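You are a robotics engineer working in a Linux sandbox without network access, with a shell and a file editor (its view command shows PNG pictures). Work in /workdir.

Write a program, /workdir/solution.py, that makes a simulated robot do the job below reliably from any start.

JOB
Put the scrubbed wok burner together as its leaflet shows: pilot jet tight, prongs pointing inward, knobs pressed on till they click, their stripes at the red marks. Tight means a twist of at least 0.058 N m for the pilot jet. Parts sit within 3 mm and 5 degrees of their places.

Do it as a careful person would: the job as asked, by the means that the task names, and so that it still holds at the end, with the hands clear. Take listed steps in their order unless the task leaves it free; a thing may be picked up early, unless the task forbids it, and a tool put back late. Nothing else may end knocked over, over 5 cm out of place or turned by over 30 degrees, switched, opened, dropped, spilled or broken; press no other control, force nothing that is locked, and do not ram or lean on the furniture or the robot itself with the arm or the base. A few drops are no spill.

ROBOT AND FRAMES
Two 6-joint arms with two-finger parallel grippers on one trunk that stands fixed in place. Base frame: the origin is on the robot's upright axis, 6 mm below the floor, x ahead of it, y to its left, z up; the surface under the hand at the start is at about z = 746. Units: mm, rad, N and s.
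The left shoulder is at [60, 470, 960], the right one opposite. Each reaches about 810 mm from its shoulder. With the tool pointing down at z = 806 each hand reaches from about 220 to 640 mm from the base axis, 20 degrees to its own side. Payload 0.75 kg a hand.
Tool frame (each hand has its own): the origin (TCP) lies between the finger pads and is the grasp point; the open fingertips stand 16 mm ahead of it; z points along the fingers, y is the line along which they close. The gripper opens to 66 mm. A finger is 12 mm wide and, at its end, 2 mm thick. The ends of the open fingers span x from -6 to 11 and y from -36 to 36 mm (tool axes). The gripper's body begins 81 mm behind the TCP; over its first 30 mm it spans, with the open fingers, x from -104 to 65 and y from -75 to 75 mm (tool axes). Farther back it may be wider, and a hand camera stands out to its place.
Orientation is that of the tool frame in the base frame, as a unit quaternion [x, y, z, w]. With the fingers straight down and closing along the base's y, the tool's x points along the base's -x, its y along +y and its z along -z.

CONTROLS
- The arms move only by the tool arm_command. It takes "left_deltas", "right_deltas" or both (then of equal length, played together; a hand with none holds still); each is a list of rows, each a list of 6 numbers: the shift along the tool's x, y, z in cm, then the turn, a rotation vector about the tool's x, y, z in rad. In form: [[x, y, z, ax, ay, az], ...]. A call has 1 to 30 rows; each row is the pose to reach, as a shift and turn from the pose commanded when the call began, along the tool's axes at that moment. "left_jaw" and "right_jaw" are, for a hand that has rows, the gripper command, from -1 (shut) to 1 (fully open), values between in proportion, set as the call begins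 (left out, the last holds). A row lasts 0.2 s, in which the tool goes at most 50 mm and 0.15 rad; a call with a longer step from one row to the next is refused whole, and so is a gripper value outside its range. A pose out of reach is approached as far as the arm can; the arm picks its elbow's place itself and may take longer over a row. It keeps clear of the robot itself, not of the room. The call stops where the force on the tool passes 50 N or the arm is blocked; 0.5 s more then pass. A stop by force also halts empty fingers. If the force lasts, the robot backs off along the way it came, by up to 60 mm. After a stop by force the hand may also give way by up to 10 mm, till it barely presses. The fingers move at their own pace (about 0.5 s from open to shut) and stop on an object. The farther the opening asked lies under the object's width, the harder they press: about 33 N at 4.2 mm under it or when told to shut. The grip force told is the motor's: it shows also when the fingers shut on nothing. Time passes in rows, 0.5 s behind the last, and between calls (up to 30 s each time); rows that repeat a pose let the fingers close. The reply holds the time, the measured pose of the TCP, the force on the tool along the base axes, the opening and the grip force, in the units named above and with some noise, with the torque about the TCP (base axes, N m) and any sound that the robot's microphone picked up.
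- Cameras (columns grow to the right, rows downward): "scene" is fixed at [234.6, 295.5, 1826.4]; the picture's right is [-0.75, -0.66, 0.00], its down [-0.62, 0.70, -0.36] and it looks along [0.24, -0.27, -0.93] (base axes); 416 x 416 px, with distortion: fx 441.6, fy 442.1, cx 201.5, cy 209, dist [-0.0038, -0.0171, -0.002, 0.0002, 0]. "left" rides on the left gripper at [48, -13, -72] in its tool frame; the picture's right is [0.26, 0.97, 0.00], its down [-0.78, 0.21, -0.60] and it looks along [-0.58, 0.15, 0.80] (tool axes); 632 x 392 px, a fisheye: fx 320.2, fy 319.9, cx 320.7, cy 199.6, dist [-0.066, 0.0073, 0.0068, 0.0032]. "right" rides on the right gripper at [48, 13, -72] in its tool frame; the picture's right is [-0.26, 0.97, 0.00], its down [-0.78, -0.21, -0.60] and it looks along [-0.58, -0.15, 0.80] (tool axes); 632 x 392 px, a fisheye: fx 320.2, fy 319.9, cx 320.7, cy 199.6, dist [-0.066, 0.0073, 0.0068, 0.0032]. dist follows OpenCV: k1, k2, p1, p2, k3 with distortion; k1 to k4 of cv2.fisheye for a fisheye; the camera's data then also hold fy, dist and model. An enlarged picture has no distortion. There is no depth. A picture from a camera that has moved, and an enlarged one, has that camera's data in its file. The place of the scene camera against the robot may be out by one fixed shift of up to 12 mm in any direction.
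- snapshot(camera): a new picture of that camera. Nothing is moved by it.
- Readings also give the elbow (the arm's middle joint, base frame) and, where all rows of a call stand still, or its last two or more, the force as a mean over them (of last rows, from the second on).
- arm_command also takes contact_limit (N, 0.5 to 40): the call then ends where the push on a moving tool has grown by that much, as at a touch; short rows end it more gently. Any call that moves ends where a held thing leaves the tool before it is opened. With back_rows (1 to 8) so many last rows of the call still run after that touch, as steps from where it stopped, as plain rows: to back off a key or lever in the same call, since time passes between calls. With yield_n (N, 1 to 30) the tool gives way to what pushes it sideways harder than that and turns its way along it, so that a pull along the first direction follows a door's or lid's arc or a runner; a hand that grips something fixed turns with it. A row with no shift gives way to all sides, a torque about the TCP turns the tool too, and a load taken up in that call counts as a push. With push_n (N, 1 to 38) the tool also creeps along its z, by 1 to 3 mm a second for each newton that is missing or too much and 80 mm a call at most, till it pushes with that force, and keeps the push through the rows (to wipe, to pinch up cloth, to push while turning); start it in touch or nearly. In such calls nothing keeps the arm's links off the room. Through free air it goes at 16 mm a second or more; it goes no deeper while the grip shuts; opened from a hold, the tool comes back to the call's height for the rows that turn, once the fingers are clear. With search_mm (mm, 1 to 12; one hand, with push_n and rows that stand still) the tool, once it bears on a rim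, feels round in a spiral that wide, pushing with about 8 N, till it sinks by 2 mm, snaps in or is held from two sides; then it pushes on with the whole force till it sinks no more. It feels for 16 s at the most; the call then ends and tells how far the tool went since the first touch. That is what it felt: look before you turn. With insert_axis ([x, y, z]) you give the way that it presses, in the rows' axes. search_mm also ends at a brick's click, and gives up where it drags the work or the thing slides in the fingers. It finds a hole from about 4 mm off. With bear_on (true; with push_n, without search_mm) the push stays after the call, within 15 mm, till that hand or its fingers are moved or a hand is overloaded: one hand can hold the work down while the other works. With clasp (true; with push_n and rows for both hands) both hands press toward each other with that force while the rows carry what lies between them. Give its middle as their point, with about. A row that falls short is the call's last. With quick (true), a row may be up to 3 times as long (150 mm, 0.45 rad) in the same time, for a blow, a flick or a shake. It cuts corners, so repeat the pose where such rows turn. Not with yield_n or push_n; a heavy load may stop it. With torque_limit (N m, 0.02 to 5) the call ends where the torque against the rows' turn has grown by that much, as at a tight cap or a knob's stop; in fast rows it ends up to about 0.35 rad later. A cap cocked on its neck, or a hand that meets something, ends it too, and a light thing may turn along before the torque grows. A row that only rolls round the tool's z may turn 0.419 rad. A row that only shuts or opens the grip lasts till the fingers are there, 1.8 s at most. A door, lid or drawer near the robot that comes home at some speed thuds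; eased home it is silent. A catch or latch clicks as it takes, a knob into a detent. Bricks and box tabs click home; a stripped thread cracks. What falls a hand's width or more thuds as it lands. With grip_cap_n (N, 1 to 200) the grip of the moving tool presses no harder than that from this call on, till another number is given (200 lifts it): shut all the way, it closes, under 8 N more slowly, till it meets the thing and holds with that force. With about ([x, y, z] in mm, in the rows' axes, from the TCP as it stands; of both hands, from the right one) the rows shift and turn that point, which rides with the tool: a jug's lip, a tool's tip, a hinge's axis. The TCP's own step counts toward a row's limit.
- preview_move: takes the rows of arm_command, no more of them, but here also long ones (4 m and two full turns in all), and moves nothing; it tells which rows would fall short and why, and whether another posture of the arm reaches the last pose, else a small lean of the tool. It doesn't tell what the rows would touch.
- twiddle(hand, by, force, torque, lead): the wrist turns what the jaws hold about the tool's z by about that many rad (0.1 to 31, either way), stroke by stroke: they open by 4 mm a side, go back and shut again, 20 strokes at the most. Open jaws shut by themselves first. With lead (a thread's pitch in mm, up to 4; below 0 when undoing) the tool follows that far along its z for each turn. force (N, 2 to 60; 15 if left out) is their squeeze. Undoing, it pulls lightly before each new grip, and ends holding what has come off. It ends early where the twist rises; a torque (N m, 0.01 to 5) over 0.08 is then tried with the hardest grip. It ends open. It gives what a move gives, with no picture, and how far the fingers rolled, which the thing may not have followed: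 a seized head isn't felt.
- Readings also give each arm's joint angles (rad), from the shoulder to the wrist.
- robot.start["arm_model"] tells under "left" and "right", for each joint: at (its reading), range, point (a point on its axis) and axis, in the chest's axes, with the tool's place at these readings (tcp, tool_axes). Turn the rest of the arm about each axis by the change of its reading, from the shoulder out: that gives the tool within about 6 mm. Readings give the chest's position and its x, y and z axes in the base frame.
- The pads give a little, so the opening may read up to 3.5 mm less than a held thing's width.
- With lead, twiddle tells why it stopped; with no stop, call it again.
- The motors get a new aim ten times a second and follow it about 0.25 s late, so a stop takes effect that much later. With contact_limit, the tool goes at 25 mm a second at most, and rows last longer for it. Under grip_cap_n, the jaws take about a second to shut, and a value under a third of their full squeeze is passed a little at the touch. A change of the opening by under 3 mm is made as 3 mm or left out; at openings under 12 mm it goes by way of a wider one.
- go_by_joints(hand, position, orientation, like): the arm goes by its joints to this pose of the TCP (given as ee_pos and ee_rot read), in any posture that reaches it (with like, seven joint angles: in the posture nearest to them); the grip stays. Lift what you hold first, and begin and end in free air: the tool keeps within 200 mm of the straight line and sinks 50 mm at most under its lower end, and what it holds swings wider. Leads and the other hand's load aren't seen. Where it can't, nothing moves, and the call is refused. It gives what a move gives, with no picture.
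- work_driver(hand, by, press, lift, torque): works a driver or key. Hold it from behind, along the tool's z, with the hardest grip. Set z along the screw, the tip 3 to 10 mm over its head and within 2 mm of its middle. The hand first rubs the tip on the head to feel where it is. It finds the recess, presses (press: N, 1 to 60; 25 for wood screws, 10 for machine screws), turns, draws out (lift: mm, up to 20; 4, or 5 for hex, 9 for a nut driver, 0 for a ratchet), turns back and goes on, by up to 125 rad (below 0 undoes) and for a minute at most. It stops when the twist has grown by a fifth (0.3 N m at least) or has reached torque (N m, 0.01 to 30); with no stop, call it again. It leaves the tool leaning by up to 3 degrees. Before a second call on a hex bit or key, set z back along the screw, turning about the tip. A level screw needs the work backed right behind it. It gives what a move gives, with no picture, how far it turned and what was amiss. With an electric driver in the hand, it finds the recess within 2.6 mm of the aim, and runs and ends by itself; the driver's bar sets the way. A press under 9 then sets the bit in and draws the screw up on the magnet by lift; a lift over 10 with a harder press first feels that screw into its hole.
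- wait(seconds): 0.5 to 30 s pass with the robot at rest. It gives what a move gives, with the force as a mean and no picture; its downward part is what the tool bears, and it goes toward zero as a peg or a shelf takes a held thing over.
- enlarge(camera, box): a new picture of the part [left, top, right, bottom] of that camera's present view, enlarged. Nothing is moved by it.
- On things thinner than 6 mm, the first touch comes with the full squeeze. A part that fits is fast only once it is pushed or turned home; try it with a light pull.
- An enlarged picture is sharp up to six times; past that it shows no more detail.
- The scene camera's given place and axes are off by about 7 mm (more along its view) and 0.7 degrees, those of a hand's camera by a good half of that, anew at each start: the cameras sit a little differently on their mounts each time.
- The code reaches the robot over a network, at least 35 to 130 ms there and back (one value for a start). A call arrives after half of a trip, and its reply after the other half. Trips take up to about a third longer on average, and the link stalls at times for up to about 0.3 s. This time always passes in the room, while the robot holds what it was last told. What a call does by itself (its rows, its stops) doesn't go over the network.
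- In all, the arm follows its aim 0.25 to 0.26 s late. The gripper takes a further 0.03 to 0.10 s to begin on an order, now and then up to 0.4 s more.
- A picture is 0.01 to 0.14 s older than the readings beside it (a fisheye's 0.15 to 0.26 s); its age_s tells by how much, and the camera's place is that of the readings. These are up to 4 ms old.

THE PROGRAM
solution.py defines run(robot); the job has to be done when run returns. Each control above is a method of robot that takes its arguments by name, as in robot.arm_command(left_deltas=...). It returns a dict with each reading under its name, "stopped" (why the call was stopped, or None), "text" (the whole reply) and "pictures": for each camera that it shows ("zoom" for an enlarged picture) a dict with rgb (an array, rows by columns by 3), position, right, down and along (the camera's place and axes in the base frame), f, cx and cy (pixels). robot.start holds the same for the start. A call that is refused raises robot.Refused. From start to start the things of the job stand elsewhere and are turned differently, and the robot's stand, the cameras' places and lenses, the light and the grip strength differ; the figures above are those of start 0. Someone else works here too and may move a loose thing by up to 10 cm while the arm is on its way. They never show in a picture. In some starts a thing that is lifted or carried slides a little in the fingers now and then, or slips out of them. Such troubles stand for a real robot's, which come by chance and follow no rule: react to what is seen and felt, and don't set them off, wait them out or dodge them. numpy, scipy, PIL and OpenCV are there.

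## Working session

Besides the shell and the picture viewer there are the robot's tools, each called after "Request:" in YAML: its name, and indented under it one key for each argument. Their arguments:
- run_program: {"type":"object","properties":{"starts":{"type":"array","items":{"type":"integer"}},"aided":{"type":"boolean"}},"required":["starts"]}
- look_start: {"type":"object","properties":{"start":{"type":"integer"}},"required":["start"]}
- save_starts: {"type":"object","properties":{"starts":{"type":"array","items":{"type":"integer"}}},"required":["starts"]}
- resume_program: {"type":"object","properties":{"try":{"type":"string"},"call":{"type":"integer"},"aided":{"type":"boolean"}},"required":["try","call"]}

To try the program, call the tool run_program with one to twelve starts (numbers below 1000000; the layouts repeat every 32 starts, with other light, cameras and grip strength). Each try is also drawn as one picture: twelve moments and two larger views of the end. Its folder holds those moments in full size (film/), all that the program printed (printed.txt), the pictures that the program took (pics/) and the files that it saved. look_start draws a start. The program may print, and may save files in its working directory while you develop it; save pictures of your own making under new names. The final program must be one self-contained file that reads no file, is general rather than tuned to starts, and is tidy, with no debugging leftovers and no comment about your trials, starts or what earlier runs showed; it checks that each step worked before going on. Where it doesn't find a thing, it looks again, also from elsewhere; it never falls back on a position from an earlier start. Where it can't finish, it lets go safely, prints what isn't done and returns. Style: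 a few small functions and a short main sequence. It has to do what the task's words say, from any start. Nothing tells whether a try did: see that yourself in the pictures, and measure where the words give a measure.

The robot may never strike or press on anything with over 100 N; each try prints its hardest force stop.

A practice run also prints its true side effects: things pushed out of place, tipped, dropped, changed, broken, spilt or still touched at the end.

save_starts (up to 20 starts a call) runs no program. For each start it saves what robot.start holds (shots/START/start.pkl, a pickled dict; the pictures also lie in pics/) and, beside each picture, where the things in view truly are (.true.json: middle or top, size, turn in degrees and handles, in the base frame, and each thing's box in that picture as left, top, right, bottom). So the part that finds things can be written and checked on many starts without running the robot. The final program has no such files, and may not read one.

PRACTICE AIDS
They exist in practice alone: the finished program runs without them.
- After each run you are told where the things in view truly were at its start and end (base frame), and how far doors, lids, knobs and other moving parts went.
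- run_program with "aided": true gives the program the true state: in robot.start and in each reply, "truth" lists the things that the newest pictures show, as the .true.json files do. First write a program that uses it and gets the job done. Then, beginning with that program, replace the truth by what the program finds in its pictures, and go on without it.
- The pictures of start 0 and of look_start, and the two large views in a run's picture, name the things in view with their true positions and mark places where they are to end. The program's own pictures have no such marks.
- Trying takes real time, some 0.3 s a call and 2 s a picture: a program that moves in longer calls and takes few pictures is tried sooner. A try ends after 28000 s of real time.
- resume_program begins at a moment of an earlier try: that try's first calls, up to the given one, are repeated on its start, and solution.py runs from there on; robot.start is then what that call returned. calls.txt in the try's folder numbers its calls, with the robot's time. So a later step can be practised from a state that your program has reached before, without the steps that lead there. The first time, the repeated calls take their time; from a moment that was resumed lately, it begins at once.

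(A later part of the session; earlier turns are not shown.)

```bash
cd /workdir/src && cat 1geo.py 2parts.py 3vis.py
```

```text
"""Assembles the wok burner: every part is found, gripped and seated by fitting its shape to the cameras' pictures."""
from contextlib import suppress
from functools import lru_cache
from itertools import product

import cv2
import numpy as np
from numpy.linalg import inv, norm
from scipy.optimize import least_squares
from scipy.spatial.distance import cdist
from scipy.spatial.transform import Rotation

# ---------------------------------------------------------------- poses (4 x 4, mm)

DEG, ORIGIN = np.pi / 180, np.eye(4)


def shift(x=0.0, y=0.0, z=0.0):
    T = np.eye(4)
    T[:3, 3] = x, y, z
    return T


def motion(twist):
    """The pose for three shifts and a rotation vector."""
    T = shift(*twist[:3])
    T[:3, :3] = Rotation.from_rotvec(twist[3:]).as_matrix()
    return T


def twist_of(T):
    return np.concatenate([T[..., :3, 3], Rotation.from_matrix(T[..., :3, :3]).as_rotvec()], -1)


def turn(axis, angle):
    T, c, s = np.tile(np.eye(4), np.shape(angle) + (1, 1)), np.cos(angle), np.sin(angle)
    i, j = {"x": (1, 2), "y": (2, 0), "z": (0, 1)}[axis]
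    T[..., i, i], T[..., i, j], T[..., j, i], T[..., j, j] = c, -s, s, c
    return T


def spins(count):
    return turn("z", np.arange(count) * 2 * np.pi / count)


def apply(T, points):
    return np.asarray(points, float) @ T[:3, :3].T + T[:3, 3]


def unit(v):
    return v / np.maximum(norm(v, axis=-1, keepdims=True), 1e-9)


def blur(mm, rad):
    """The covariance of a pose that is known to within so much."""
    return np.diag(np.r_[np.broadcast_to(mm, 3), np.broadcast_to(rad, 3)] ** 2)


def about(point, T):
    """The motion T, done about a point."""
    return shift(*point) @ T @ shift(*-np.asarray(point, float))


# ---------------------------------------------------------------- shapes

# How each material looks: brightness, yellowness, redness.
IRON, BRASS, STEEL, BOWL = (.25, 0, 0), (.6, .7, .1), (.7, 0, 0), (.36, .08, .03)
RED, WHITE, BLUE, BENCH, MIRROR = (.12, .3, .7), (.8, 0, 0), (.42, -.4, -.15), (.6, 0, 0), (.4, -.2, -.07)


def lathe(profile, sides=48):
    """Rings of a body of revolution; the profile (radius, height) runs outward along its foot first."""
    a = np.arange(sides) * 2 * np.pi / sides
    return np.array([np.c_[r * np.cos(a), r * np.sin(a), np.full(sides, z)] for r, z in profile])


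def boxes(*levels):
    """Rings of a stack of rectangles (x0, x1, y0, y1, z)."""
    return np.array([[(x0, y0, z), (x1, y0, z), (x1, y1, z), (x0, y1, z)] for x0, x1, y0, y1, z in levels], float)


def capped(rings, centre=None):
    """Closes both ends of a stack of rings."""
    ends = [np.tile(r.mean(0) if centre is None else [*centre, r[0, 2]], (len(r), 1)) for r in (rings[0], rings[-1])]
    return np.array([ends[0], *rings, ends[1]])


def block(x0, x1, y0, y1, z0, z1):
    return capped(boxes((x0, x1, y0, y1, z0), (x0, x1, y0, y1, z1)))


class Shape:
    """A surface of quads, made of pieces (rings, look), with its edges and a cloud of points on it."""

    def __init__(self, *pieces, rounding=0):
        self.rounding, quads, looks, edges, sides = rounding, [], [], [], []
        for rings, look in pieces:
            ahead = np.roll(rings, -1, 1)
            q = np.stack([rings[:-1], ahead[:-1], ahead[1:], rings[1:]], 2)
            n = unit(np.cross(q[:, :, 2] - q[:, :, 0], q[:, :, 3] - q[:, :, 1]))
            none = np.zeros_like(n[:1])
            edges += [np.stack([rings, ahead], 2), np.stack([rings[:-1], rings[1:]], 2)]
            sides += [np.stack([np.r_[none, n], np.r_[n, none]], 2), np.stack([np.roll(n, 1, 1), n], 2)]
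            quads.append(q.reshape(-1, 4, 3))
            looks.append(np.tile(look, (len(quads[-1]), 1)))
        self.quads, self.looks = np.concatenate(quads), np.concatenate(looks)
        self.normals = unit(np.cross(self.quads[:, 2] - self.quads[:, 0], self.quads[:, 3] - self.quads[:, 1]))
        self.edges = np.concatenate([e.reshape(-1, 2, 3) for e in edges])
        self.sides = np.concatenate([s.reshape(-1, 2, 3) for s in sides])
        self.sharp = (self.sides[:, 0] * self.sides[:, 1]).sum(1) < .9
        corners = self.quads.reshape(-1, 3)
        self.middle = (corners.min(0) + corners.max(0)) / 2
        self.radius = norm(corners - self.middle, axis=1).max()

    def contours(self, eye):
        """For each crease and outline that faces an eye: its two ends, and the first of them as it shows on a rounded edge."""
        height, both = (self.sides * (eye - self.edges[:, :1])).sum(2, keepdims=True), self.sides.sum(1, keepdims=True)
        facing = (height > 0).sum(1, keepdims=True)
        outward = unit(np.where(facing == 1, (abs(height[:, ::-1]) * self.sides).sum(1, keepdims=True), both))
        inset = self.rounding * (outward - 2 * both / np.maximum((both * both).sum(2, keepdims=True), 1))
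        return np.concatenate([self.edges, self.edges[:, :1] + inset], 1)[np.where(self.sharp, facing.ravel() > 0, facing.ravel() == 1)]

    @lru_cache(None)
    def cloud(self, spacing):
        points = []
        for a, b, c, d in self.quads:
            s = np.linspace(0, 1, int(max(norm(b - a), norm(c - d)) / spacing) + 2)[:, None, None]
            t = np.linspace(0, 1, int(max(norm(d - a), norm(c - b)) / spacing) + 2)[None, :, None]
            points.append(((a + s * (b - a)) * (1 - t) + (d + s * (c - d)) * t).reshape(-1, 3))
        points = np.concatenate(points)
        return points[np.unique(np.round(points / (.8 * spacing)), axis=0, return_index=True)[1]]


def cast(eye, rays, things):
    """Distance and shaded look of what each ray meets among the things (shape, pose)."""
    depth, look = np.full(len(rays), np.inf), np.full((len(rays), 3), np.nan)
    for shape, T in things:
        origin, d = apply(inv(T), eye), rays @ T[:3, :3]
        to = shape.middle - origin
        near = np.flatnonzero((d @ to > np.sqrt(max(to @ to - shape.radius ** 2, 0))) | (norm(to) < shape.radius))
        height = ((shape.quads[:, 0] - origin) * shape.normals).sum(1)
        front = np.flatnonzero(height < -1e-6)
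        if not len(near) or not len(front):
            continue
        q, d32 = shape.quads[front] - origin, d[near].astype("f4")
        walls = np.cross(np.roll(q, -1, 1), q).astype("f4")
        inside = d32 @ walls[:, 0].T >= 0
        for k in (1, 2, 3):
            inside &= d32 @ walls[:, k].T >= 0
        ray, face = np.nonzero(inside)
        ray, face = near[ray], front[face]
        t = height[face] / np.minimum((d[ray] * shape.normals[face]).sum(1), -1e-9)
        order = np.argsort(-t)
        order = order[t[order] < depth[ray[order]]]
        ray, face = ray[order], face[order]
        depth[ray], look[ray] = t[order], shape.looks[face]
        look[ray, 0] *= .35 + .65 * np.clip(1.4 * shape.normals[face] @ T[2, :3], 0, 1)
    return depth, look


# ---------------------------------------------------------------- the burner, its parts and the gripper
# The world frame lies in the middle of the burner, on the deck of its body, with x pointing away from the knobs.

BOARD_TOP, TABLE_TOP = -45, -57
SOCKETS = [turn("z", a * DEG) @ shift(-101) for a in (-135, 135, 45, -45)]
HOLDERS = [shift(-146, 178.5 + 52 * k, BOARD_TOP) for k in range(4)]
STUD, SHAFTS = shift(-64), [shift(-131, 50), shift(-131, -50)]


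def sleeve(T, height):
    outer, inner = (-14.6, 14.6, -10.6, 10.6), (-10.6, 10.6, -6.6, 6.6)
    return apply(T, boxes((*outer, -3), (*outer, height), (*inner, height), (*inner, -3)))


def patch(*corners):
    return capped(np.array([corners], float))[1:]


BODY = Shape((lathe([(73, 1), (0, 1)]), BOWL), (lathe([(77, -3), (77, 5.5), (75.5, 7), (73, 7), (73, 1)]), STEEL),
             (lathe([(31, 1), (31, 6.5), (29.5, 8), (27, 8), (27, 1)], 32), IRON),
             (lathe([(8.7, 1), (8.7, 16.5), (7.2, 18), (3.8, 18)], 24), BRASS), (lathe([(3.8, 18), (0, 18)], 24), IRON),
             (apply(STUD, lathe([(6, 1), (6, 2.8), (3, 2.8), (3, 10.6), (2, 12.3), (0, 12.3)], 16)), BRASS),
             *[(apply(T, lathe([(11, -3), (11, 3.2), (2.9, 3.2), (2.9, 13.3), (2.1, 14.4), (0, 14.4)], 24)), BRASS) for T in SHAFTS],
             *[(apply(T, patch((20.8, 0, .05), (28, -4.3, .05), (28, 4.3, .05))), RED) for T in SHAFTS],
             *[(sleeve(T, 16), IRON) for T in SOCKETS])
CASING = Shape((block(-158.5, 110, -110, 110, BOARD_TOP, 0), STEEL), rounding=4)
BOARD = Shape((block(-180, 160, -370, 370, TABLE_TOP, BOARD_TOP), BLUE), *[(sleeve(T, 14), BLUE) for T in HOLDERS])
TABLE = Shape((block(-420, 300, -595, 700, TABLE_TOP - 30, TABLE_TOP), BENCH))
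SURROUNDINGS = [(CASING, ORIGIN), (BOARD, ORIGIN), (TABLE, ORIGIN)]


def mirrored(rings, opening, look):
    rings = capped(np.array(rings, float)) + [0, opening / 2 + .2, 0]
    return (rings, look), ((rings * [1, -1, 1])[:, ::-1], look)


@lru_cache(None)
def fingertips(opening):
    return Shape(*mirrored([[(-15.1, 3.45, -25), (20.85, 3.45, -25), (16.3, 19.7, -25), (-11, 19.7, -25)],
                            [(-1.43, 0, 16), (8.8, 0, 16), (8.2, 1.8, 16), (-1, 1.8, 16)]], opening, (0, 0, 0)))


@lru_cache(None)
def knuckles(opening):
    return Shape(*mirrored(boxes((-30, 27, 5, 28, -72), (-23, 27, 4, 27, -46), (-21, 27, 4, 25, -38), (-16, 21, 3, 20, -24)), opening, IRON))


PALM = Shape(*[(block(*b), IRON) for b in ((-21, 24, -75, 75, -100, -72), (-66, 24, -32, 32, -200, -97),
                                           (-113, -65, -28, 28, -140, -95), (40, 66, -27, 27, -95, -69))])
CAMERA = 48, 0, -72


def hand_cloud(opening):
    return np.r_[fingertips(round(opening)).cloud(5), knuckles(round(opening)).cloud(12), PALM.cloud(12)]


def grips(point, across, reach, width, opening, steepest=60, penalty=0):
    """Tool poses, in a part's frame, that pinch it across an axis at a point, from all the slants about that axis."""
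    line = shift(*point) @ {"x": turn("z", np.pi / 2), "y": ORIGIN, "z": turn("x", np.pi / 2)}[across]
    return [dict(pose=line @ turn("y", np.pi + slant * DEG) @ flip @ shift(-3.6, 0, -reach), width=width, opening=opening, penalty=penalty)
            for slant in range(-steepest, steepest + 1, 5) for flip in spins(2)]


class Kind:
    """A sort of part: its shape and grips, how deep it enters its seat, and how it shows from above."""

    def __init__(self, name, shape, grips, depth, spot, tilts=(0,), round=True, drop=0, weight=.5):
        self.name, self.shape, self.grips, self.depth, self.spot, self.tilts, self.round = name, shape, grips, depth, spot, tilts, round
        self.alike, self.drop, self.weight = spins(36 if round else 1), drop, weight


JET = Kind("pilot jet", Shape((lathe([(0, 0), (3.2, 0)], 16), IRON), (lathe([(3.2, 0), (7, 0), (7, 11.6), (0, 11.6)], 24), BRASS),
                              (lathe([(7.5, 11.6), (7.5, 29.8), (3.5, 36.5), (0, 36.5)], 6), BRASS),
                              (lathe([(3.9, 34), (3.9, 39.3), (2.2, 40.2), (0, 40.2)], 16), BRASS)),
           grips((0, 0, 22), "y", 14, 14, 30, 95) + grips((0, 0, 20), "z", 14.5, 40, 54, 0, 6), 7.8, ("brass", 0, 11, 10), (90,))
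INNER = Kind("inner burner", Shape((lathe([(9.5, 0), (16, 0), (16, 19.8), (21, 34.2), (21, 40), (12.8, 40), (11.85, 39), (11.85, 20),
                                           (9.5, 20), (9.5, 0)], 32), IRON)), grips((0, 0, 36), "y", 8, 42, 60), 17, ("iron", 0, 21, 35))
CROWN = Kind("flame crown", Shape((lathe([(0, 0), (11.2, 0), (11.2, 7.2), (21, 7.2), (21, 18.3), (16.5, 22.2), (0, 23)], 32), BRASS)),
             grips((0, 0, 14), "y", 13, 42, 60), 7, ("brass", 0, 21, 18))
RING = Kind("burner ring", Shape((lathe([(33.8, 0), (51, 0), (53, 2), (53, 24), (51, 26), (36, 26), (36, 31.6), (34.5, 33), (32, 33),
                                         (32, 1.8), (33.8, 0)]), IRON)),
            grips((0, 42, 33.5), "y", -3, 22, 36, 25) + grips((0, 34, 29), "y", 16, 4, 16, 50, 40), 7, ("iron", 32, 53, 24), (0, 12), drop=13, weight=5)
FLAME = Kind("flame ring", Shape((lathe([(38.8, 0), (53, 0), (53, 12.8), (50.6, 16), (36.8, 16), (36.8, 2), (38.8, 0)]), BRASS)),
             grips((0, 44.5, 17), "y", 4, 16, 32), 7, ("brass", 37, 53, 14), (0, 12), drop=5, weight=3)
GUARD = Kind("wind guard", Shape((lathe([(78, 46), (78, 1.7), (79.5, 0), (81.2, 0), (81.2, 46)], 64), MIRROR),
                                 (lathe([(81.2, 46), (78, 46)], 64), WHITE)), grips((0, 79.5, 38), "y", 8, 4, 18), 7, ("edge", 77, 82, 46), weight=3)
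PRONG_SIDE = np.array([(-10, 0), (10, 0), (10, 54.8), (45, 54.8), (45, 64), (0, 82), (-10, 82)])
PRONG_GRIPS = (grips((4, 0, 68), "y", 6, 12, 30, 70) + grips((24, 0, 64), "y", 10, 12, 30, 70, 1) + grips((17.5, 0, 60), "x", 10, 55, 66, 70, 2)
               + grips((17.5, 0, 60), "x", 16, 55, 66, 70, 6))
PRONG = Kind("wok prong", Shape((apply(turn("x", np.pi / 2), capped(np.array([np.insert(PRONG_SIDE, 2, y, 1) for y in (-6, 6)]), (0, 65))), IRON),
                                rounding=1.3),
             [grip for grip in PRONG_GRIPS if norm(apply(grip["pose"], CAMERA)[:2] * [.7, 1]) > 26], 16, ("iron", 0, 12, 12), (0, 90), False, weight=2)
SOCKET = Kind("socket", Shape((sleeve(ORIGIN, 16), IRON)), grips((0, 0, 11), "y", 12, 21, 40), 0, None, round=False)
KNOB = Kind("gas knob", Shape((lathe([(0, 0), (3.4, 0)], 16), (-.5, .3, .5)), (lathe([(3.4, 0), (18.8, 0), (18.8, 11.4), (0, 11.4)], 32), RED),
                              (block(-18.2, 18.2, -5.6, 5.6, 11.4, 29.6), RED),
                              (patch((2.6, -1.6, 29.8), (18, -1.6, 29.8), (18, 1.6, 29.8), (2.6, 1.6, 29.8)), WHITE)),
            grips((0, 0, 21), "y", 12, 11, 30, 90) + grips((0, 0, 17), "x", 12, 36, 54, 90, 3), 11, ("red", 0, 18, 15), (0, 30), False)


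# ---------------------------------------------------------------- pictures and fitting

class Picture:
    """A camera's picture, as brightness, yellowness and redness, with its lens, its pose and what blocks its view."""

    def __init__(self, data, pose=None, masks=()):
        self.given = shift(*data["position"])
        self.given[:3, :3] = Rotation.from_matrix(np.c_[data["right"], data["down"], data["along"]]).as_matrix()
        self.pose = self.given if pose is None else pose
        self.masks = [(shape, inv(self.pose) @ T) for shape, T in masks]
        self.focus = np.array([data["f"], data.get("fy", data["f"])])
        self.centre = np.array([data["cx"], data["cy"]]) - .5
        self.fisheye = data["dist"] if data.get("model") == "fisheye" else None
        self.rgb = data["rgb"]
        r, g, b = cv2.split(cv2.GaussianBlur(self.rgb.astype("f4") / 255, (0, 0), .8))
        gain = 1 / (cv2.GaussianBlur((r + g + b) / 3, (0, 0), 8) + .3)
        self.look = cv2.merge([.2 * (r + g + b), np.minimum(r, g) - b + .3 * (r - b), r - g]) * gain[..., None]
        self.size = np.array(self.rgb.shape[1::-1])

    def tone(self, name):
        """How much each pixel is of a tone, from 0 to 1."""
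        r, g, b = cv2.split(cv2.GaussianBlur(self.rgb.astype("f4") / 255, (0, 0), 1))
        red, yellow, blue = np.array([r - g, np.minimum(r, g) - b, b - r]) / (r + g + b + .1)
        factors = {"red": [red / .3], "brass": [yellow / .2, 2.5 - red / .1], "iron": [2.5 - np.maximum(r, b) / .2, 1.3 - blue / .15],
                   "edge": [norm(np.gradient(self.look, axis=(0, 1)), axis=(0, 3)) / .06]}
        return np.clip(factors[name], 0, 1).prod(0)

    def project(self, points):
        p = apply(inv(self.pose), points)
        if self.fisheye is None:
            return self.centre + self.focus * p[..., :2] / np.maximum(p[..., 2:], 1e-3)
        r = norm(p[..., :2], axis=-1, keepdims=True) + 1e-9
        a = np.minimum(np.arctan2(r, p[..., 2:]), 1.3)
        return self.centre + self.focus * p[..., :2] / r * a * np.polyval([*self.fisheye[::-1], 1], a * a)

    def holds(self, pixels, margin=3):
        inside = ((pixels > margin) & (pixels < self.size - 1 - margin)).all(-1)
        return inside if self.fisheye is None else inside & (norm(pixels - self.centre, axis=-1) < 305)

    def free(self, rays):
        """How far the view is free along these rays."""
        return cast(np.zeros(3), rays @ self.pose[:3, :3], self.masks)[0]

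    def at(self, pixels):
        flat = pixels.reshape(len(pixels), -1, 2).astype("f4")
        return cv2.remap(self.look, flat, None, cv2.INTER_LINEAR, borderMode=cv2.BORDER_REPLICATE).reshape(*pixels.shape[:-1], 3)


class Outline:
    """Points on the edges that some things should show in a picture, and the change of look across each."""

    def __init__(self, picture, things, others=(), count=500):
        self.picture, eye = picture, picture.pose[:3, 3]
        ends = np.concatenate([apply(T, shape.contours(apply(inv(T), eye))) for shape, T in things])
        a, b = ends[:, 0], ends[:, 1]
        length = norm(unit(b - eye) - unit(a - eye), axis=1) * picture.focus[0]
        length *= picture.holds(picture.project((a + b) / 2)) | (length > 40)
        marks = np.arange(1.5, length.sum(), max(3, length.sum() / (2 * count)))
        k = np.searchsorted(np.cumsum(length), marks)
        along = (np.cumsum(length)[k] - marks) / length[k]
        points, tangent = b[k] + along[:, None] * (a - b)[k], unit(b - a)[k]
        keep = picture.holds(picture.project(points))
        points, tangent, inset = points[keep], tangent[keep], (ends[:, 2] - a)[k[keep]]
        rays, distance = unit(points - eye), norm(points - eye, axis=1)
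        across = unit(np.cross(rays, tangent)) / picture.focus[0]
        fan = np.concatenate([rays, rays - 1.6 * across, rays + 1.6 * across])
        depth, look = cast(eye, fan, [*things, *others])
        depth, look = depth.reshape(3, -1), look.reshape(3, -1, 3)
        step = look[2] - look[1]
        keep = (depth[0] > distance - .5) & (depth[1:].max(0) > distance - 6) & ~(norm(step, axis=1) < .06)
        aside = across * (3 + picture.focus[0] / 150)
        keep[keep] = picture.free(np.r_[(rays - aside)[keep], (rays + aside)[keep]]).reshape(2, -1).min(0) > distance[keep] - 2
        self.points, self.step = (points + inset)[keep], step[keep]
        self.normal = unit(picture.project(self.points + (across * distance[:, None])[keep]) - picture.project(self.points))
        self.weight = np.clip(np.nan_to_num(norm(self.step, axis=1), nan=.2) / .3, .3, 1)

    def response(self, pixels):
        """How well the picture changes as expected at these pixels (points x places x 2), from 0 to 1."""
        n = self.normal[:, None]
        change = self.picture.at(pixels + n) - self.picture.at(pixels - n)
        signed, size = (change * unit(np.nan_to_num(self.step))[:, None]).sum(2), norm(change, axis=2)
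        return np.where(np.isnan(self.step[:, :1]), .7 * size, np.maximum(signed, 0) + .15 * size)

    def peaks(self, points, reach):
        """Offsets along the normals and strengths of the four best edges near each point."""
        s = np.arange(-reach - 1, reach + 1.1, .5 if reach < 8 else 1)
        start = self.picture.project(points)
        line = start[:, None] + s[None, :, None] * self.normal[:, None]
        side = self.normal[:, None, ::-1] * [1.2, -1.2]
        r = (self.response(line - side) + self.response(line) + self.response(line + side)) / 3
        a, b, c = r[:, :-2], r[:, 1:-1], r[:, 2:]
        strength = np.where((b > a) & (b >= c), b, 0)
        place = s[1:-1] + (s[1] - s[0]) * np.clip((c - a) / (2 * np.maximum(2 * b - a - c, 1e-9)), -.5, .5)
        best = np.argsort(-strength, 1)[:, :4]
        strength = np.take_along_axis(strength, best, 1) / (.06 * self.weight[:, None])
        return (start * self.normal).sum(1)[:, None] + np.take_along_axis(place, best, 1), strength ** 2 / (1 + strength ** 2)

    def slide(self, reach, stride=1):
        """The shift in the picture, within reach, at which the outline fits best, and its score."""
        g = np.arange(-reach, reach + 1, stride)
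        shifts = np.stack(np.meshgrid(g, g), 2).reshape(-1, 2)
        r = self.response(self.picture.project(self.points)[:, None] + shifts) / (.06 * self.weight[:, None])
        score = self.weight @ (r * r / (1 + r * r)) / (self.weight.sum() + 3)
        return shifts[score.argmax()], score.max()


def fit(pictures, things, others=(), pivot=None, sigma=(10, .1), reaches=(12, 5, 3), count=500):
    """The rigid motion of the things that makes their edges meet those in the pictures, its score and covariance.

    sigma gives the spread expected of the shift and of the turn about the pivot: two or six numbers, or a covariance."""
    pivot = apply(things[0][1], things[0][0].middle) if pivot is None else pivot
    prior = inv(sigma) if np.ndim(sigma) == 2 else np.diag(np.repeat(sigma, 6 // len(sigma)) ** -2.)
    x, score, info = np.zeros(6), 0., prior
    for reach in reaches:
        M = about(pivot, motion(x))
        outlines = [Outline(p, [(s, M @ T) for s, T in things], others, count) for p in pictures]
        outlines = [(o, apply(inv(M), o.points), *o.peaks(o.points, reach)) for o in outlines if len(o.points) > 5]
        if not outlines:
            return M, 0., inv(prior)
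        for width in np.geomspace(reach / 2, max(reach / 6, .7), 5):
            M, info, pull, met, due = about(pivot, motion(x)), prior.copy(), -prior @ x, 0, 3
            for o, points, places, strength in outlines:
                p = apply(M, points)
                now = o.picture.project(p)
                slope = np.stack([((o.picture.project(p + .01 * e) - now) * o.normal).sum(1) * 100 for e in np.eye(3)], 1)
                J = np.c_[slope, np.cross(p - pivot - x[:3], slope)]
                gap = places - (now * o.normal).sum(1)[:, None]
                w = strength * np.exp(-gap ** 2 / (2 * width ** 2))
                w *= (o.weight / (w.sum(1) + .15) / (4 * width ** 2))[:, None]
                info += J.T @ (J * w.sum(1)[:, None])
                pull += J.T @ (w * gap).sum(1)
                met += o.weight @ (strength * np.exp(-gap ** 2 / 4.5)).max(1)
                due += o.weight.sum()
            step = np.linalg.solve(info, pull)
            x, score = np.r_[x[:3] + step[:3], twist_of(motion(step) @ motion(x))[3:]], met / due
    return about(pivot, motion(x)), score, inv(info)
```

```bash
cd /workdir/src && cat 4kin.py 5arm.py 6see.py
```

```text
# ---------------------------------------------------------------- the arms' geometry

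UPPER_ARM, FOREARM, HAND, CROOK = 305.85, 300., 199.75, .196
LOWEST, HIGHEST = np.array([-2, -.9, .26, -2.95, .2, -2.95]), np.array([2, 1.2 + CROOK, 2.3, 2.95, 2.12, 2.95])


def forward(q):
    """The tool's pose, seen from the shoulder, for the joint angles q."""
    a, b, c, d, e, f = np.moveaxis(np.asarray(q), -1, 0)
    return (turn("z", a) @ turn("y", b) @ shift(z=UPPER_ARM) @ turn("y", c) @ shift(z=FOREARM)
            @ turn("z", d) @ turn("y", e) @ turn("z", f) @ shift(z=HAND))


def backward(T):
    """The joint angles for tool poses seen from the shoulder; the elbow is straight where they are out of reach."""
    w = T[..., :3, 3] - HAND * T[..., :3, 2]
    waist = np.arctan2(w[..., 1], w[..., 0])
    elbow = np.arccos(np.clip(((w * w).sum(-1) - UPPER_ARM ** 2 - FOREARM ** 2) / (2 * UPPER_ARM * FOREARM), -1, 1))
    shoulder = np.arctan2(norm(w[..., :2], axis=-1), w[..., 2]) - np.arctan2(FOREARM * np.sin(elbow), UPPER_ARM + FOREARM * np.cos(elbow))
    M = turn("y", -shoulder - elbow) @ turn("z", -waist) @ T
    return np.stack([waist, shoulder, elbow, np.arctan2(M[..., 1, 2], M[..., 0, 2]), np.arccos(np.clip(M[..., 2, 2], -1, 1)),
                     np.arctan2(M[..., 2, 1], -M[..., 2, 0])], -1)


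def sweep(a, b):
    """The length (mm) of an even move between two postures, at its fastest; a radian of the tool's turn counts as 320."""
    T = forward(np.linspace(a, b, 9))
    steps = 8 * twist_of(inv(T[:-1]) @ T[1:]).reshape(8, 2, 3)
    return max((norm(steps, axis=2) * [1, 320]).max(), 200 * abs(b - a).max())


def overloaded(q, weight, limit=10.7):
    """Whether a weight (N) is held so far out that the shoulder can still lower it, but no longer raise it."""
    return moment(q) + weight * norm(forward(q)[..., :2, 3], axis=-1) / 1000 > limit


def moment(q):
    """The moment (N m) of the arm's own weight about the shoulder."""
    b, c = q[..., 1], q[..., 2]
    return (15.8 * UPPER_ARM * np.sin(b) + 7.5 * FOREARM * np.sin(b + c) + 4 * norm(forward(q)[..., :2, 3], axis=-1)) / 1000


def strain(q):
    """How awkward postures are: infinite past the joints' limits, and growing toward them."""
    slack = np.minimum(q - LOWEST, HIGHEST - q)
    cost = (np.maximum(1 - slack / [.1, .12, .4, .2, .2, .2], 0) ** 2) @ [1, 3, 6, 2, 2, 2] + 6 * np.maximum(.8 - q[..., 4], 0) ** 2
    return np.where(slack.min(-1) > 0, cost, np.inf)


# ---------------------------------------------------------------- cameras and arms

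class Mishap(Exception):
    """A step did not go as planned."""


class Camera:
    def __init__(self, robot, name, hands):
        self.robot, self.name, self.hands = robot, name, hands
        self.lens = Picture(robot.start["pictures"][name])
        self.mount = self.lens.given

    def pose(self):
        return ORIGIN

    def eye(self):
        return self.pose() @ self.mount

    def picture(self, reply):
        return Picture(next(iter(reply["pictures"].values())), self.eye(), [m for hand in self.hands for m in hand.shapes()])

    def snapshot(self):
        return self.picture(self.robot.snapshot(camera=self.name))

    def zoom(self, point, radius):
        """An enlarged picture of a ball about a point."""
        self.lens.pose, size = self.eye(), self.lens.size
        half = np.clip(self.lens.focus[0] * radius / norm(point - self.eye()[:3, 3]), size[0] / 12, size[1] / 2 - 1)
        centre = np.clip(self.lens.project(point), half, size - half)
        return self.picture(self.robot.enlarge(camera=self.name, box=[int(v) for v in (*(centre - half), *(centre + half))]))

    def look(self, point):
        return self.zoom(point, 105) if norm(point - self.eye()[:3, 3]) > 165 else self.snapshot()


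class Arm(Camera):
    """An arm with its camera. Its joints stick, so each is aimed past its goal by the play that friction leaves it."""
    STIFFNESS = np.array([240, 240, 270, 60, 115, 40]) * 1000
    ERRORS = np.array([.03, .015, .015, .04, .03, .05, 25, 25, 15, .6, .6, 1, .007, .007, .005])
    PAD, BEST_PULL = np.array([3.6, 0, 12]), .057

    def __init__(self, robot, name, hands):
        super().__init__(robot, name, hands)
        self.side = 1 if name == "left" else -1
        self.shoulder = self.base = shift(60, 470 * self.side, 960)
        self.errors, self.sightings, self.clicks = np.zeros(15), [], 0
        self.note(robot.start)
        self.mount = self.bracket = inv(self.pose()) @ self.lens.given
        self.aim, self.way, self.held, self.idle = self.angles, np.zeros(6), None, 0

    def note(self, reply):
        self.reply, self.opening = reply, reply[self.name + "_opening"]
        reading = shift(*reply[self.name + "_ee_pos"])
        reading[:3, :3] = Rotation.from_quat(reply[self.name + "_ee_rot"]).as_matrix()
        self.angles = backward(inv(self.shoulder) @ reading)
        self.support = reply.get(self.name + "_mean force", reply[self.name + "_wrist_force"])[2]
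        self.clicks += any(sound in str(reply.get("heard")) for sound in ("snap", "click"))

    @property
    def load(self):
        return self.held.kind.weight if self.held else 0

    def pose(self, q=None, errors=None):
        errors = self.errors if errors is None else errors
        return shift(*errors[6:9]) @ self.base @ forward((self.angles if q is None else q) + errors[:6])

    def solve(self, T):
        return backward(inv(shift(*self.errors[6:9]) @ self.base) @ T) - self.errors[:6]

    def inward(self, T):
        """The level way from a pose to the shoulder."""
        return (self.base - T)[:2, 3] + self.errors[6:8]

    def raised(self, q, height):
        """A posture with the tool higher: by the elbow as far as the shoulder is overloaded, and else by the shoulder."""
        stretch = np.clip(height / FOREARM, 0, max(q[2] - .2, 0)) * overloaded(q, self.load)
        q, before = q + stretch * np.array([0, 0, -1, 0, np.cos(q[3]), 0]), forward(q)[2, 3]
        return q - max(before + height - forward(q)[2, 3], 0) / norm(forward(q)[:2, 3]) * np.eye(6)[1]

    def shapes(self):
        return [(shape, self.pose()) for shape in (fingertips(round(self.opening)), knuckles(round(self.opening)), PALM)]

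    def bulk(self, q):
        """Points on the hand and around the forearm."""
        forearm = self.base @ turn("z", q[0]) @ turn("y", q[1]) @ shift(z=UPPER_ARM) @ turn("y", q[2])
        return np.r_[apply(self.pose(q), hand_cloud(40)[::7]), apply(forearm, lathe([(45, z) for z in range(0, 331, 55)], 6)).reshape(-1, 3)]

    def calibrate(self, angles, eye, pivot, spread):
        """Refits the errors of the joints' zeros, the shoulder's place and the camera's mount, given where the camera was seen."""
        self.sightings.append((angles, shift(*-pivot), inv(eye) @ shift(*pivot), inv(np.linalg.cholesky(spread + blur(.4, .002)))))
        q, before, after, weights = map(np.array, zip(*self.sightings))

        def mount(errors):
            return about(self.PAD, motion(errors[9:])) @ self.bracket

        def misfit(errors):
            off = weights @ twist_of(before @ self.pose(q, errors) @ mount(errors) @ after)[..., None]
            return np.r_[off.ravel(), errors / self.ERRORS]
        self.errors = least_squares(misfit, self.errors, loss="soft_l1", x_scale=self.ERRORS).x
        self.mount = mount(self.errors)

    def jacobian(self, q, point):
        """How a point of the tool shifts, and the tool turns, with each joint."""
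        now, moved = self.pose(q) @ shift(*point), self.pose(q + 1e-5 * np.eye(6)) @ shift(*point)
        return np.c_[moved[:, :3, 3] - now[:3, 3], twist_of(moved @ inv(now))[:, 3:]].T / 1e-5

    def lead(self, q):
        """How far the joints must be aimed past a posture, for their friction and the weight of the arm and its load."""
        play = np.array([2.2, 1.75 * moment(q), 7, 3.2, 3.5, 1.7])
        return (self.way * play - [0, play[1] + 7, 9, 0, 0, 0]) / 1000 + self.load * self.jacobian(q, self.PAD)[2] / self.STIFFNESS

    def send(self, aims, opening=None, **options):
        """Plays one row for each set of joint aims."""
        if opening is not None:
            options[self.name + "_jaw"] = float(np.clip(opening / 33 - 1, -1, 1))
        for first in range(0, len(aims), 30):
            chunk = np.array(aims[first:first + 30])
            rows = twist_of(inv(forward(self.aim)) @ forward(chunk)) * np.repeat([.1, 1], 3)
            self.note(self.robot.arm_command(**{self.name + "_deltas": rows.tolist()}, **options))
            self.aim = chunk[-1]
            if self.reply["stopped"] or "out of reach" in self.reply["text"]:
                self.relax()
                raise Mishap(f"the {self.name} arm was stopped")

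    def relax(self):
        """Makes the arm aim at where it is."""
        self.aim, self.way = self.angles, np.zeros(6)
        with suppress(self.robot.Refused):
            self.jump(self.angles + self.lead(self.angles))

    def jaws(self, opening, force=200):
        self.send([self.aim] * 3, opening, grip_cap_n=force)

    def jump(self, q):
        """Goes to joint angles by the robot's own means, which also tells what it is then aiming at."""
        T = self.shoulder @ forward(q)
        like = np.insert((q + [0, -CROOK, CROOK, 0, 0, 0]) * np.where([1, 0, 0, 1, 0, 1], -self.side, 1), 2, 0)
        self.note(self.robot.go_by_joints(hand=self.name, position=T[:3, 3].tolist(), like=like.tolist(),
                                          orientation=Rotation.from_matrix(T[:3, :3]).as_quat().tolist()))
        self.aim, self.way = q, np.zeros(6)

    def follow(self, *corners, pace=30, opening=None, rest=1, trim=0):
        """Moves through sets of joint angles, by about pace mm a row."""
        last, aims = self.angles, [self.aim]
        for q in corners:
            self.way = np.where(abs(q - last) > 4e-4, np.sign(q - last), self.way)
            last, aim = q, q + trim + self.lead(q)
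            aims += list(np.linspace(aims[-1], aim, int(sweep(aims[-1], aim) / pace) + 2)[1:])
        self.send(aims[1:] + aims[-1:] * rest, opening)

    def nudge(self, *corners, rest=0):
        """Moves on by a little, keeping whatever lies between the joints and their aims."""
        self.follow(*corners, rest=rest, trim=self.aim - self.angles - self.lead(self.angles))

    def reach(self, T, opening=None):
        """Moves to a pose nearby, or as close as the length of the arm and the strength of its shoulder allow."""
        q = self.solve(T)
        stretch = max(self.angles[1] - q[1], 0) if overloaded(self.angles, self.load) else 0
        q += min(stretch, (q[2] - .2) / 2) * np.array([0, 1, -2, 0, 1, 0])
        if abs(q - self.angles).max() > 1.5 or (q < LOWEST - .08).any() or (q > HIGHEST + [0, .02, 0, .08, .06, .08]).any():
            raise Mishap("out of reach")
        self.follow(q, pace=20, opening=opening)

    def heave(self, T):
        """Moves to a pose with the shoulder pulling upward at its best; aimed higher than it can follow, it would only jam."""
        q, lag = self.solve(T), (self.angles - self.aim)[1]
        q[1] -= .03 * (lag < self.BEST_PULL - .003)
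        self.way[1] = -1
        self.follow(q, pace=20, trim=-(self.BEST_PULL + self.lead(q)) * np.eye(6)[1])

    def lower(self, goal, point=PAD, within=1.2, push=3.5):
        """Lowers a point of the tool onto its goal; tells whether it met something on the way.

        The waist and the wrist, which stick least, keep it within so many mm of the plumb line; with None it gives way sideways."""
        weights, reluctance = np.array([1, 1, 0, 25, 25, 25]), np.diag([150, 1e5, 1e5, 15, 15, 8])
        for _ in range(40):
            off = np.r_[apply(goal, point) - apply(self.pose(), point), twist_of(goal @ inv(self.pose()))[3:]]
            height, astray = -off[2], max(norm(off[:2]) - within, 0) if within else 0
            if height < .8 and not astray:
                break
            J = self.jacobian(self.angles, point)
            A = J * weights[:, None] * bool(within)
            steer = np.linalg.solve(A.T @ A + reluctance ** 2, A.T @ (off * weights))
            step = min(height - 4 * astray, height / 3 + 1.5, 10 if within else 3) + J[2] @ steer
            self.nudge(self.solve(shift(z=-max(step, 0)) @ self.pose()) + steer)
            if self.support > self.idle + push:
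                return True
        return False

    def feel(self, floor, point, push):
        """Lowers a point of the tool to a height while rocking at the waist; tells whether it got there.

        Where it lands on a rim the yielding arm rubs it outward, so that it scans a patch of some mm for the hole."""
        for _ in range(10):
            self.nudge(*[self.solve(shift(z=-.7 * k) @ self.pose()) + [swing * .002, 0, 0, 0, 0, 0] for k, swing in enumerate((1, -1, 1, -1, 0), 1)])
            if apply(self.pose(), point)[2] < floor or self.support > self.idle + push:
                break
        return apply(self.pose(), point)[2] < floor

    def press(self, point, force):
        """Presses a point of the tool straight down with so many newtons."""
        self.send([self.angles + self.trail - force * self.jacobian(self.angles, point)[2] / self.STIFFNESS] * 2)

    def tare(self):
        """Sets the joints going downward and notes the force that the free hand then feels, and how it trails its aim."""
        self.nudge(self.solve(shift(z=-1) @ self.pose()), rest=1)
        self.idle, self.trail = self.support, self.aim - self.angles

    def alight(self, goal, **options):
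        """Lowers the hand to a pose, or onto what it meets before."""
        self.tare()
        self.lower(goal, **options)
        self.ease()

    def drag(self, way):
        """Slides what the fingers grip sideways; returns how far they went."""
        before = self.pose()
        self.follow(self.solve(shift(*way) @ before), pace=6)
        self.nudge(self.solve(shift(*way) @ before))
        return (self.pose() - before)[:2, 3]

    def ease(self):
        """Stops pressing."""
        self.send([self.angles + self.trail + (self.aim - self.angles - self.trail) * k for k in (.66, .33, 0)])


# ---------------------------------------------------------------- finding things

def lock(pictures, things, others, sigma, reaches):
    """Corrects the pose of a camera's pictures by things whose places are known; returns the score."""
    M, score, _ = fit(pictures, things, others, sigma=sigma, reaches=reaches)
    for picture in pictures:
        picture.pose = inv(M) @ picture.pose
    return score


def lock_roughly(picture, yaws, reach):
    """Finds the burner in a picture whose pose is only roughly known; returns the score."""
    start, things, tries = picture.pose, [(BODY, ORIGIN), *SURROUNDINGS[:2]], []
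    for yaw in yaws:
        picture.pose = turn("z", yaw * DEG) @ start
        (right, down), _ = Outline(picture, things[:2], SURROUNDINGS[1:], 150).slide(reach, 2)
        picture.pose = picture.pose @ motion(np.array([0, 0, 0, down, -right, 0]) / picture.focus[0])
        lock([picture], things, SURROUNDINGS[2:], (20, 20, 20, .08, .08, .1), (16, 12, 8, 5))
        tries.append((lock([picture], things[:1], SURROUNDINGS, (5, .02), (5, 3)), picture.pose))
    score, picture.pose = max(tries, key=lambda t: t[0])
    return score


def spots(pictures, kind, known):
    """Rays from a camera to the patches of its pictures that look most like a kind of part, the best first."""
    (tone, inner, outer, height), eye = kind.spot, pictures[0].pose[:3, 3]
    x, y = np.meshgrid(np.arange(-420, 280, 2), np.arange(-600, 376, 2), indexing="ij")
    points, match = np.stack([x, y, np.full(x.shape, BOARD_TOP + height)], 2), np.zeros(x.shape)
    r = norm(np.mgrid[-outer - 10:outer + 11:2, -outer - 10:outer + 11:2], axis=0)
    on, around = (r >= inner) & (r <= outer), (r > inner - 10) & (r < outer + 10) & ((r < inner - 2) | (r > outer + 2))
    for picture in pictures:
        pixels = picture.project(points)
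        contrast = cv2.filter2D(cv2.remap(picture.tone(tone), pixels.astype("f4"), None, cv2.INTER_LINEAR), -1,
                                on / on.sum() - around / around.sum())
        match = np.maximum(match, contrast * picture.holds(pixels, 15))
    peaks = (match == cv2.dilate(match, np.ones((19, 19)))) & (match > .1) & ((x < 160) | (abs(y) > 230))
    rays = unit(points[peaks] + [0, 0, min(kind.shape.middle[2] - height, 0)] - eye)
    rank = match[peaks] * np.where(np.isinf(cast(eye, rays, SURROUNDINGS[:1])[0]), 1, .6)
    rays = rays[np.argsort(-rank)]
    return rays[np.isinf(cast(eye, rays, known)[0]) & np.isinf(pictures[0].free(rays))]


def hides(picture, thing):
    """Whether a thing hides the edges that the burner's body has behind it, as it must if it is really there."""
    outline, eye = Outline(picture, [(BODY, ORIGIN)], SURROUNDINGS, 2000), picture.pose[:3, 3]
    behind = np.isfinite(cast(eye, unit(outline.points - eye), [thing])[0])
    return behind.sum() < 20 or outline.peaks(outline.points, 1)[1][behind, 0].mean() < .5


def attitudes(kind, tilts):
    """Turns of a part that cover all ways to lie at these tilts."""
    rolls = spins(1) if kind.round else spins(12)
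    return [yaw @ turn("y", tilt * DEG) @ roll for tilt in tilts for yaw in spins(1 + int(15 * np.sqrt(np.sin(tilt * DEG)))) for roll in rolls]


def evidence(picture, thing, others):
    """The length of a thing's edges that a picture shows, less what would be seen by chance."""
    outline = Outline(picture, [thing], others, 5000)
    return outline.weight @ (outline.peaks(outline.points, 2)[1][:, 0] - .35) if len(outline.points) else 0


def search(picture, kind, ray, terrain, others):
    """The score, pose and evidence of a part that lies, any way up, about where a ray meets the ground."""
    eye, shape, found = picture.pose[:3, 3], kind.shape, []
    for tilts in (kind.tilts, [t for t in range(0, 181 if kind.weight < 3 else 31, 30) if t not in kind.tilts]):
        tries = []
        for R in attitudes(kind, tilts):
            T = terrain.landing(shape, R, eye, ray)
            scale, outline = norm(apply(T, shape.middle) - eye) / picture.focus[0], Outline(picture, [(shape, T)], others, 60)
            if len(outline.points) > 8:
                pixels, score = outline.slide(int(13 / scale), max(1, round(.8 / scale)))
                tries.append((score, shift(*picture.pose[:3, :2] @ pixels * scale) @ T))
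        for keep, reaches in ((8, (12, 7)), (3, (5, 3))):
            best, tries = sorted(tries, key=lambda t: -t[0])[:keep], []
            for _, T in best:
                T = terrain.landing(shape, T, eye, unit(apply(T, shape.middle) - eye))
                M, score, _ = fit([picture], [(shape, T)], others, sigma=(3, 3, .7, .15, .15, .15), reaches=reaches, count=200)
                tries.append((score, M @ T))
        found += [(score, T, evidence(picture, (shape, T), others) * (1 if tilts is kind.tilts else .8))
                  for score, T in tries if hides(picture, (shape, T))]
        best = max(found, key=lambda t: t[2], default=(0, None, 0))
        if best[0] > .66:
            break
    return best


def track(picture, shape, T, spread, others, doubt):
    """The score, pose and spread of a thing in a picture, given a rough pose and the spread of that.

    doubt is the spread of the picture's own pose. A thing that shows far from where it was expected is taken to have moved."""
    middle, eye, wide = apply(T, shape.middle), picture.pose[:3, 3], spread + blur(1, .06)
    scale, sigma, tries = norm(middle - eye) / picture.focus[0], np.sqrt(np.diag(wide)), []
    reach = int(np.clip((2 * sigma[:3].max() + shape.radius * np.median(sigma[3:])) / scale, 6, 40))
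    for k, start in enumerate([*np.zeros((2, 6)), *np.eye(6)[3:], *-np.eye(6)[3:]]):
        guess = about(middle, motion(1.3 * wide @ (start / sigma))) @ T
        outline = Outline(picture, [(shape, guess)], others, 100)
        if len(outline.points) > 8:
            if k:
                guess = shift(*picture.pose[:3, :2] @ outline.slide(reach, 2)[0] * scale) @ guess
            guess = fit([picture], [(shape, guess)], others, sigma=wide, reaches=(min(reach, 20), min(reach, 10), 6) if k else (8, 5), count=200)[0] @ guess
            off = twist_of(about(-middle, guess @ inv(T)))
            tries.append((evidence(picture, (shape, guess), others) - off @ np.linalg.solve(wide, off), guess))
    if not tries:
        return np.nan, T, spread
    guess, loose = max(tries, key=lambda t: t[0])[1], blur(3, .1)
    M, score, cov = fit([picture], [(shape, guess)], others, sigma=loose, reaches=(4, 3))
    seen, ray, off = inv(cov) - inv(loose), np.r_[.01 * (middle - eye), 0, 0, 0], twist_of(about(-middle, M @ guess @ inv(T)))
    seen = np.linalg.solve(4 * np.eye(6) + seen @ (doubt + np.outer(ray, ray)), seen)
    surprise = off @ np.linalg.solve(np.eye(6) + seen @ spread, seen) @ off
    spread = inv(seen + inv(spread) / max(surprise / 4, 1))
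    return score, about(middle, motion(spread @ seen @ off)) @ T, spread
```

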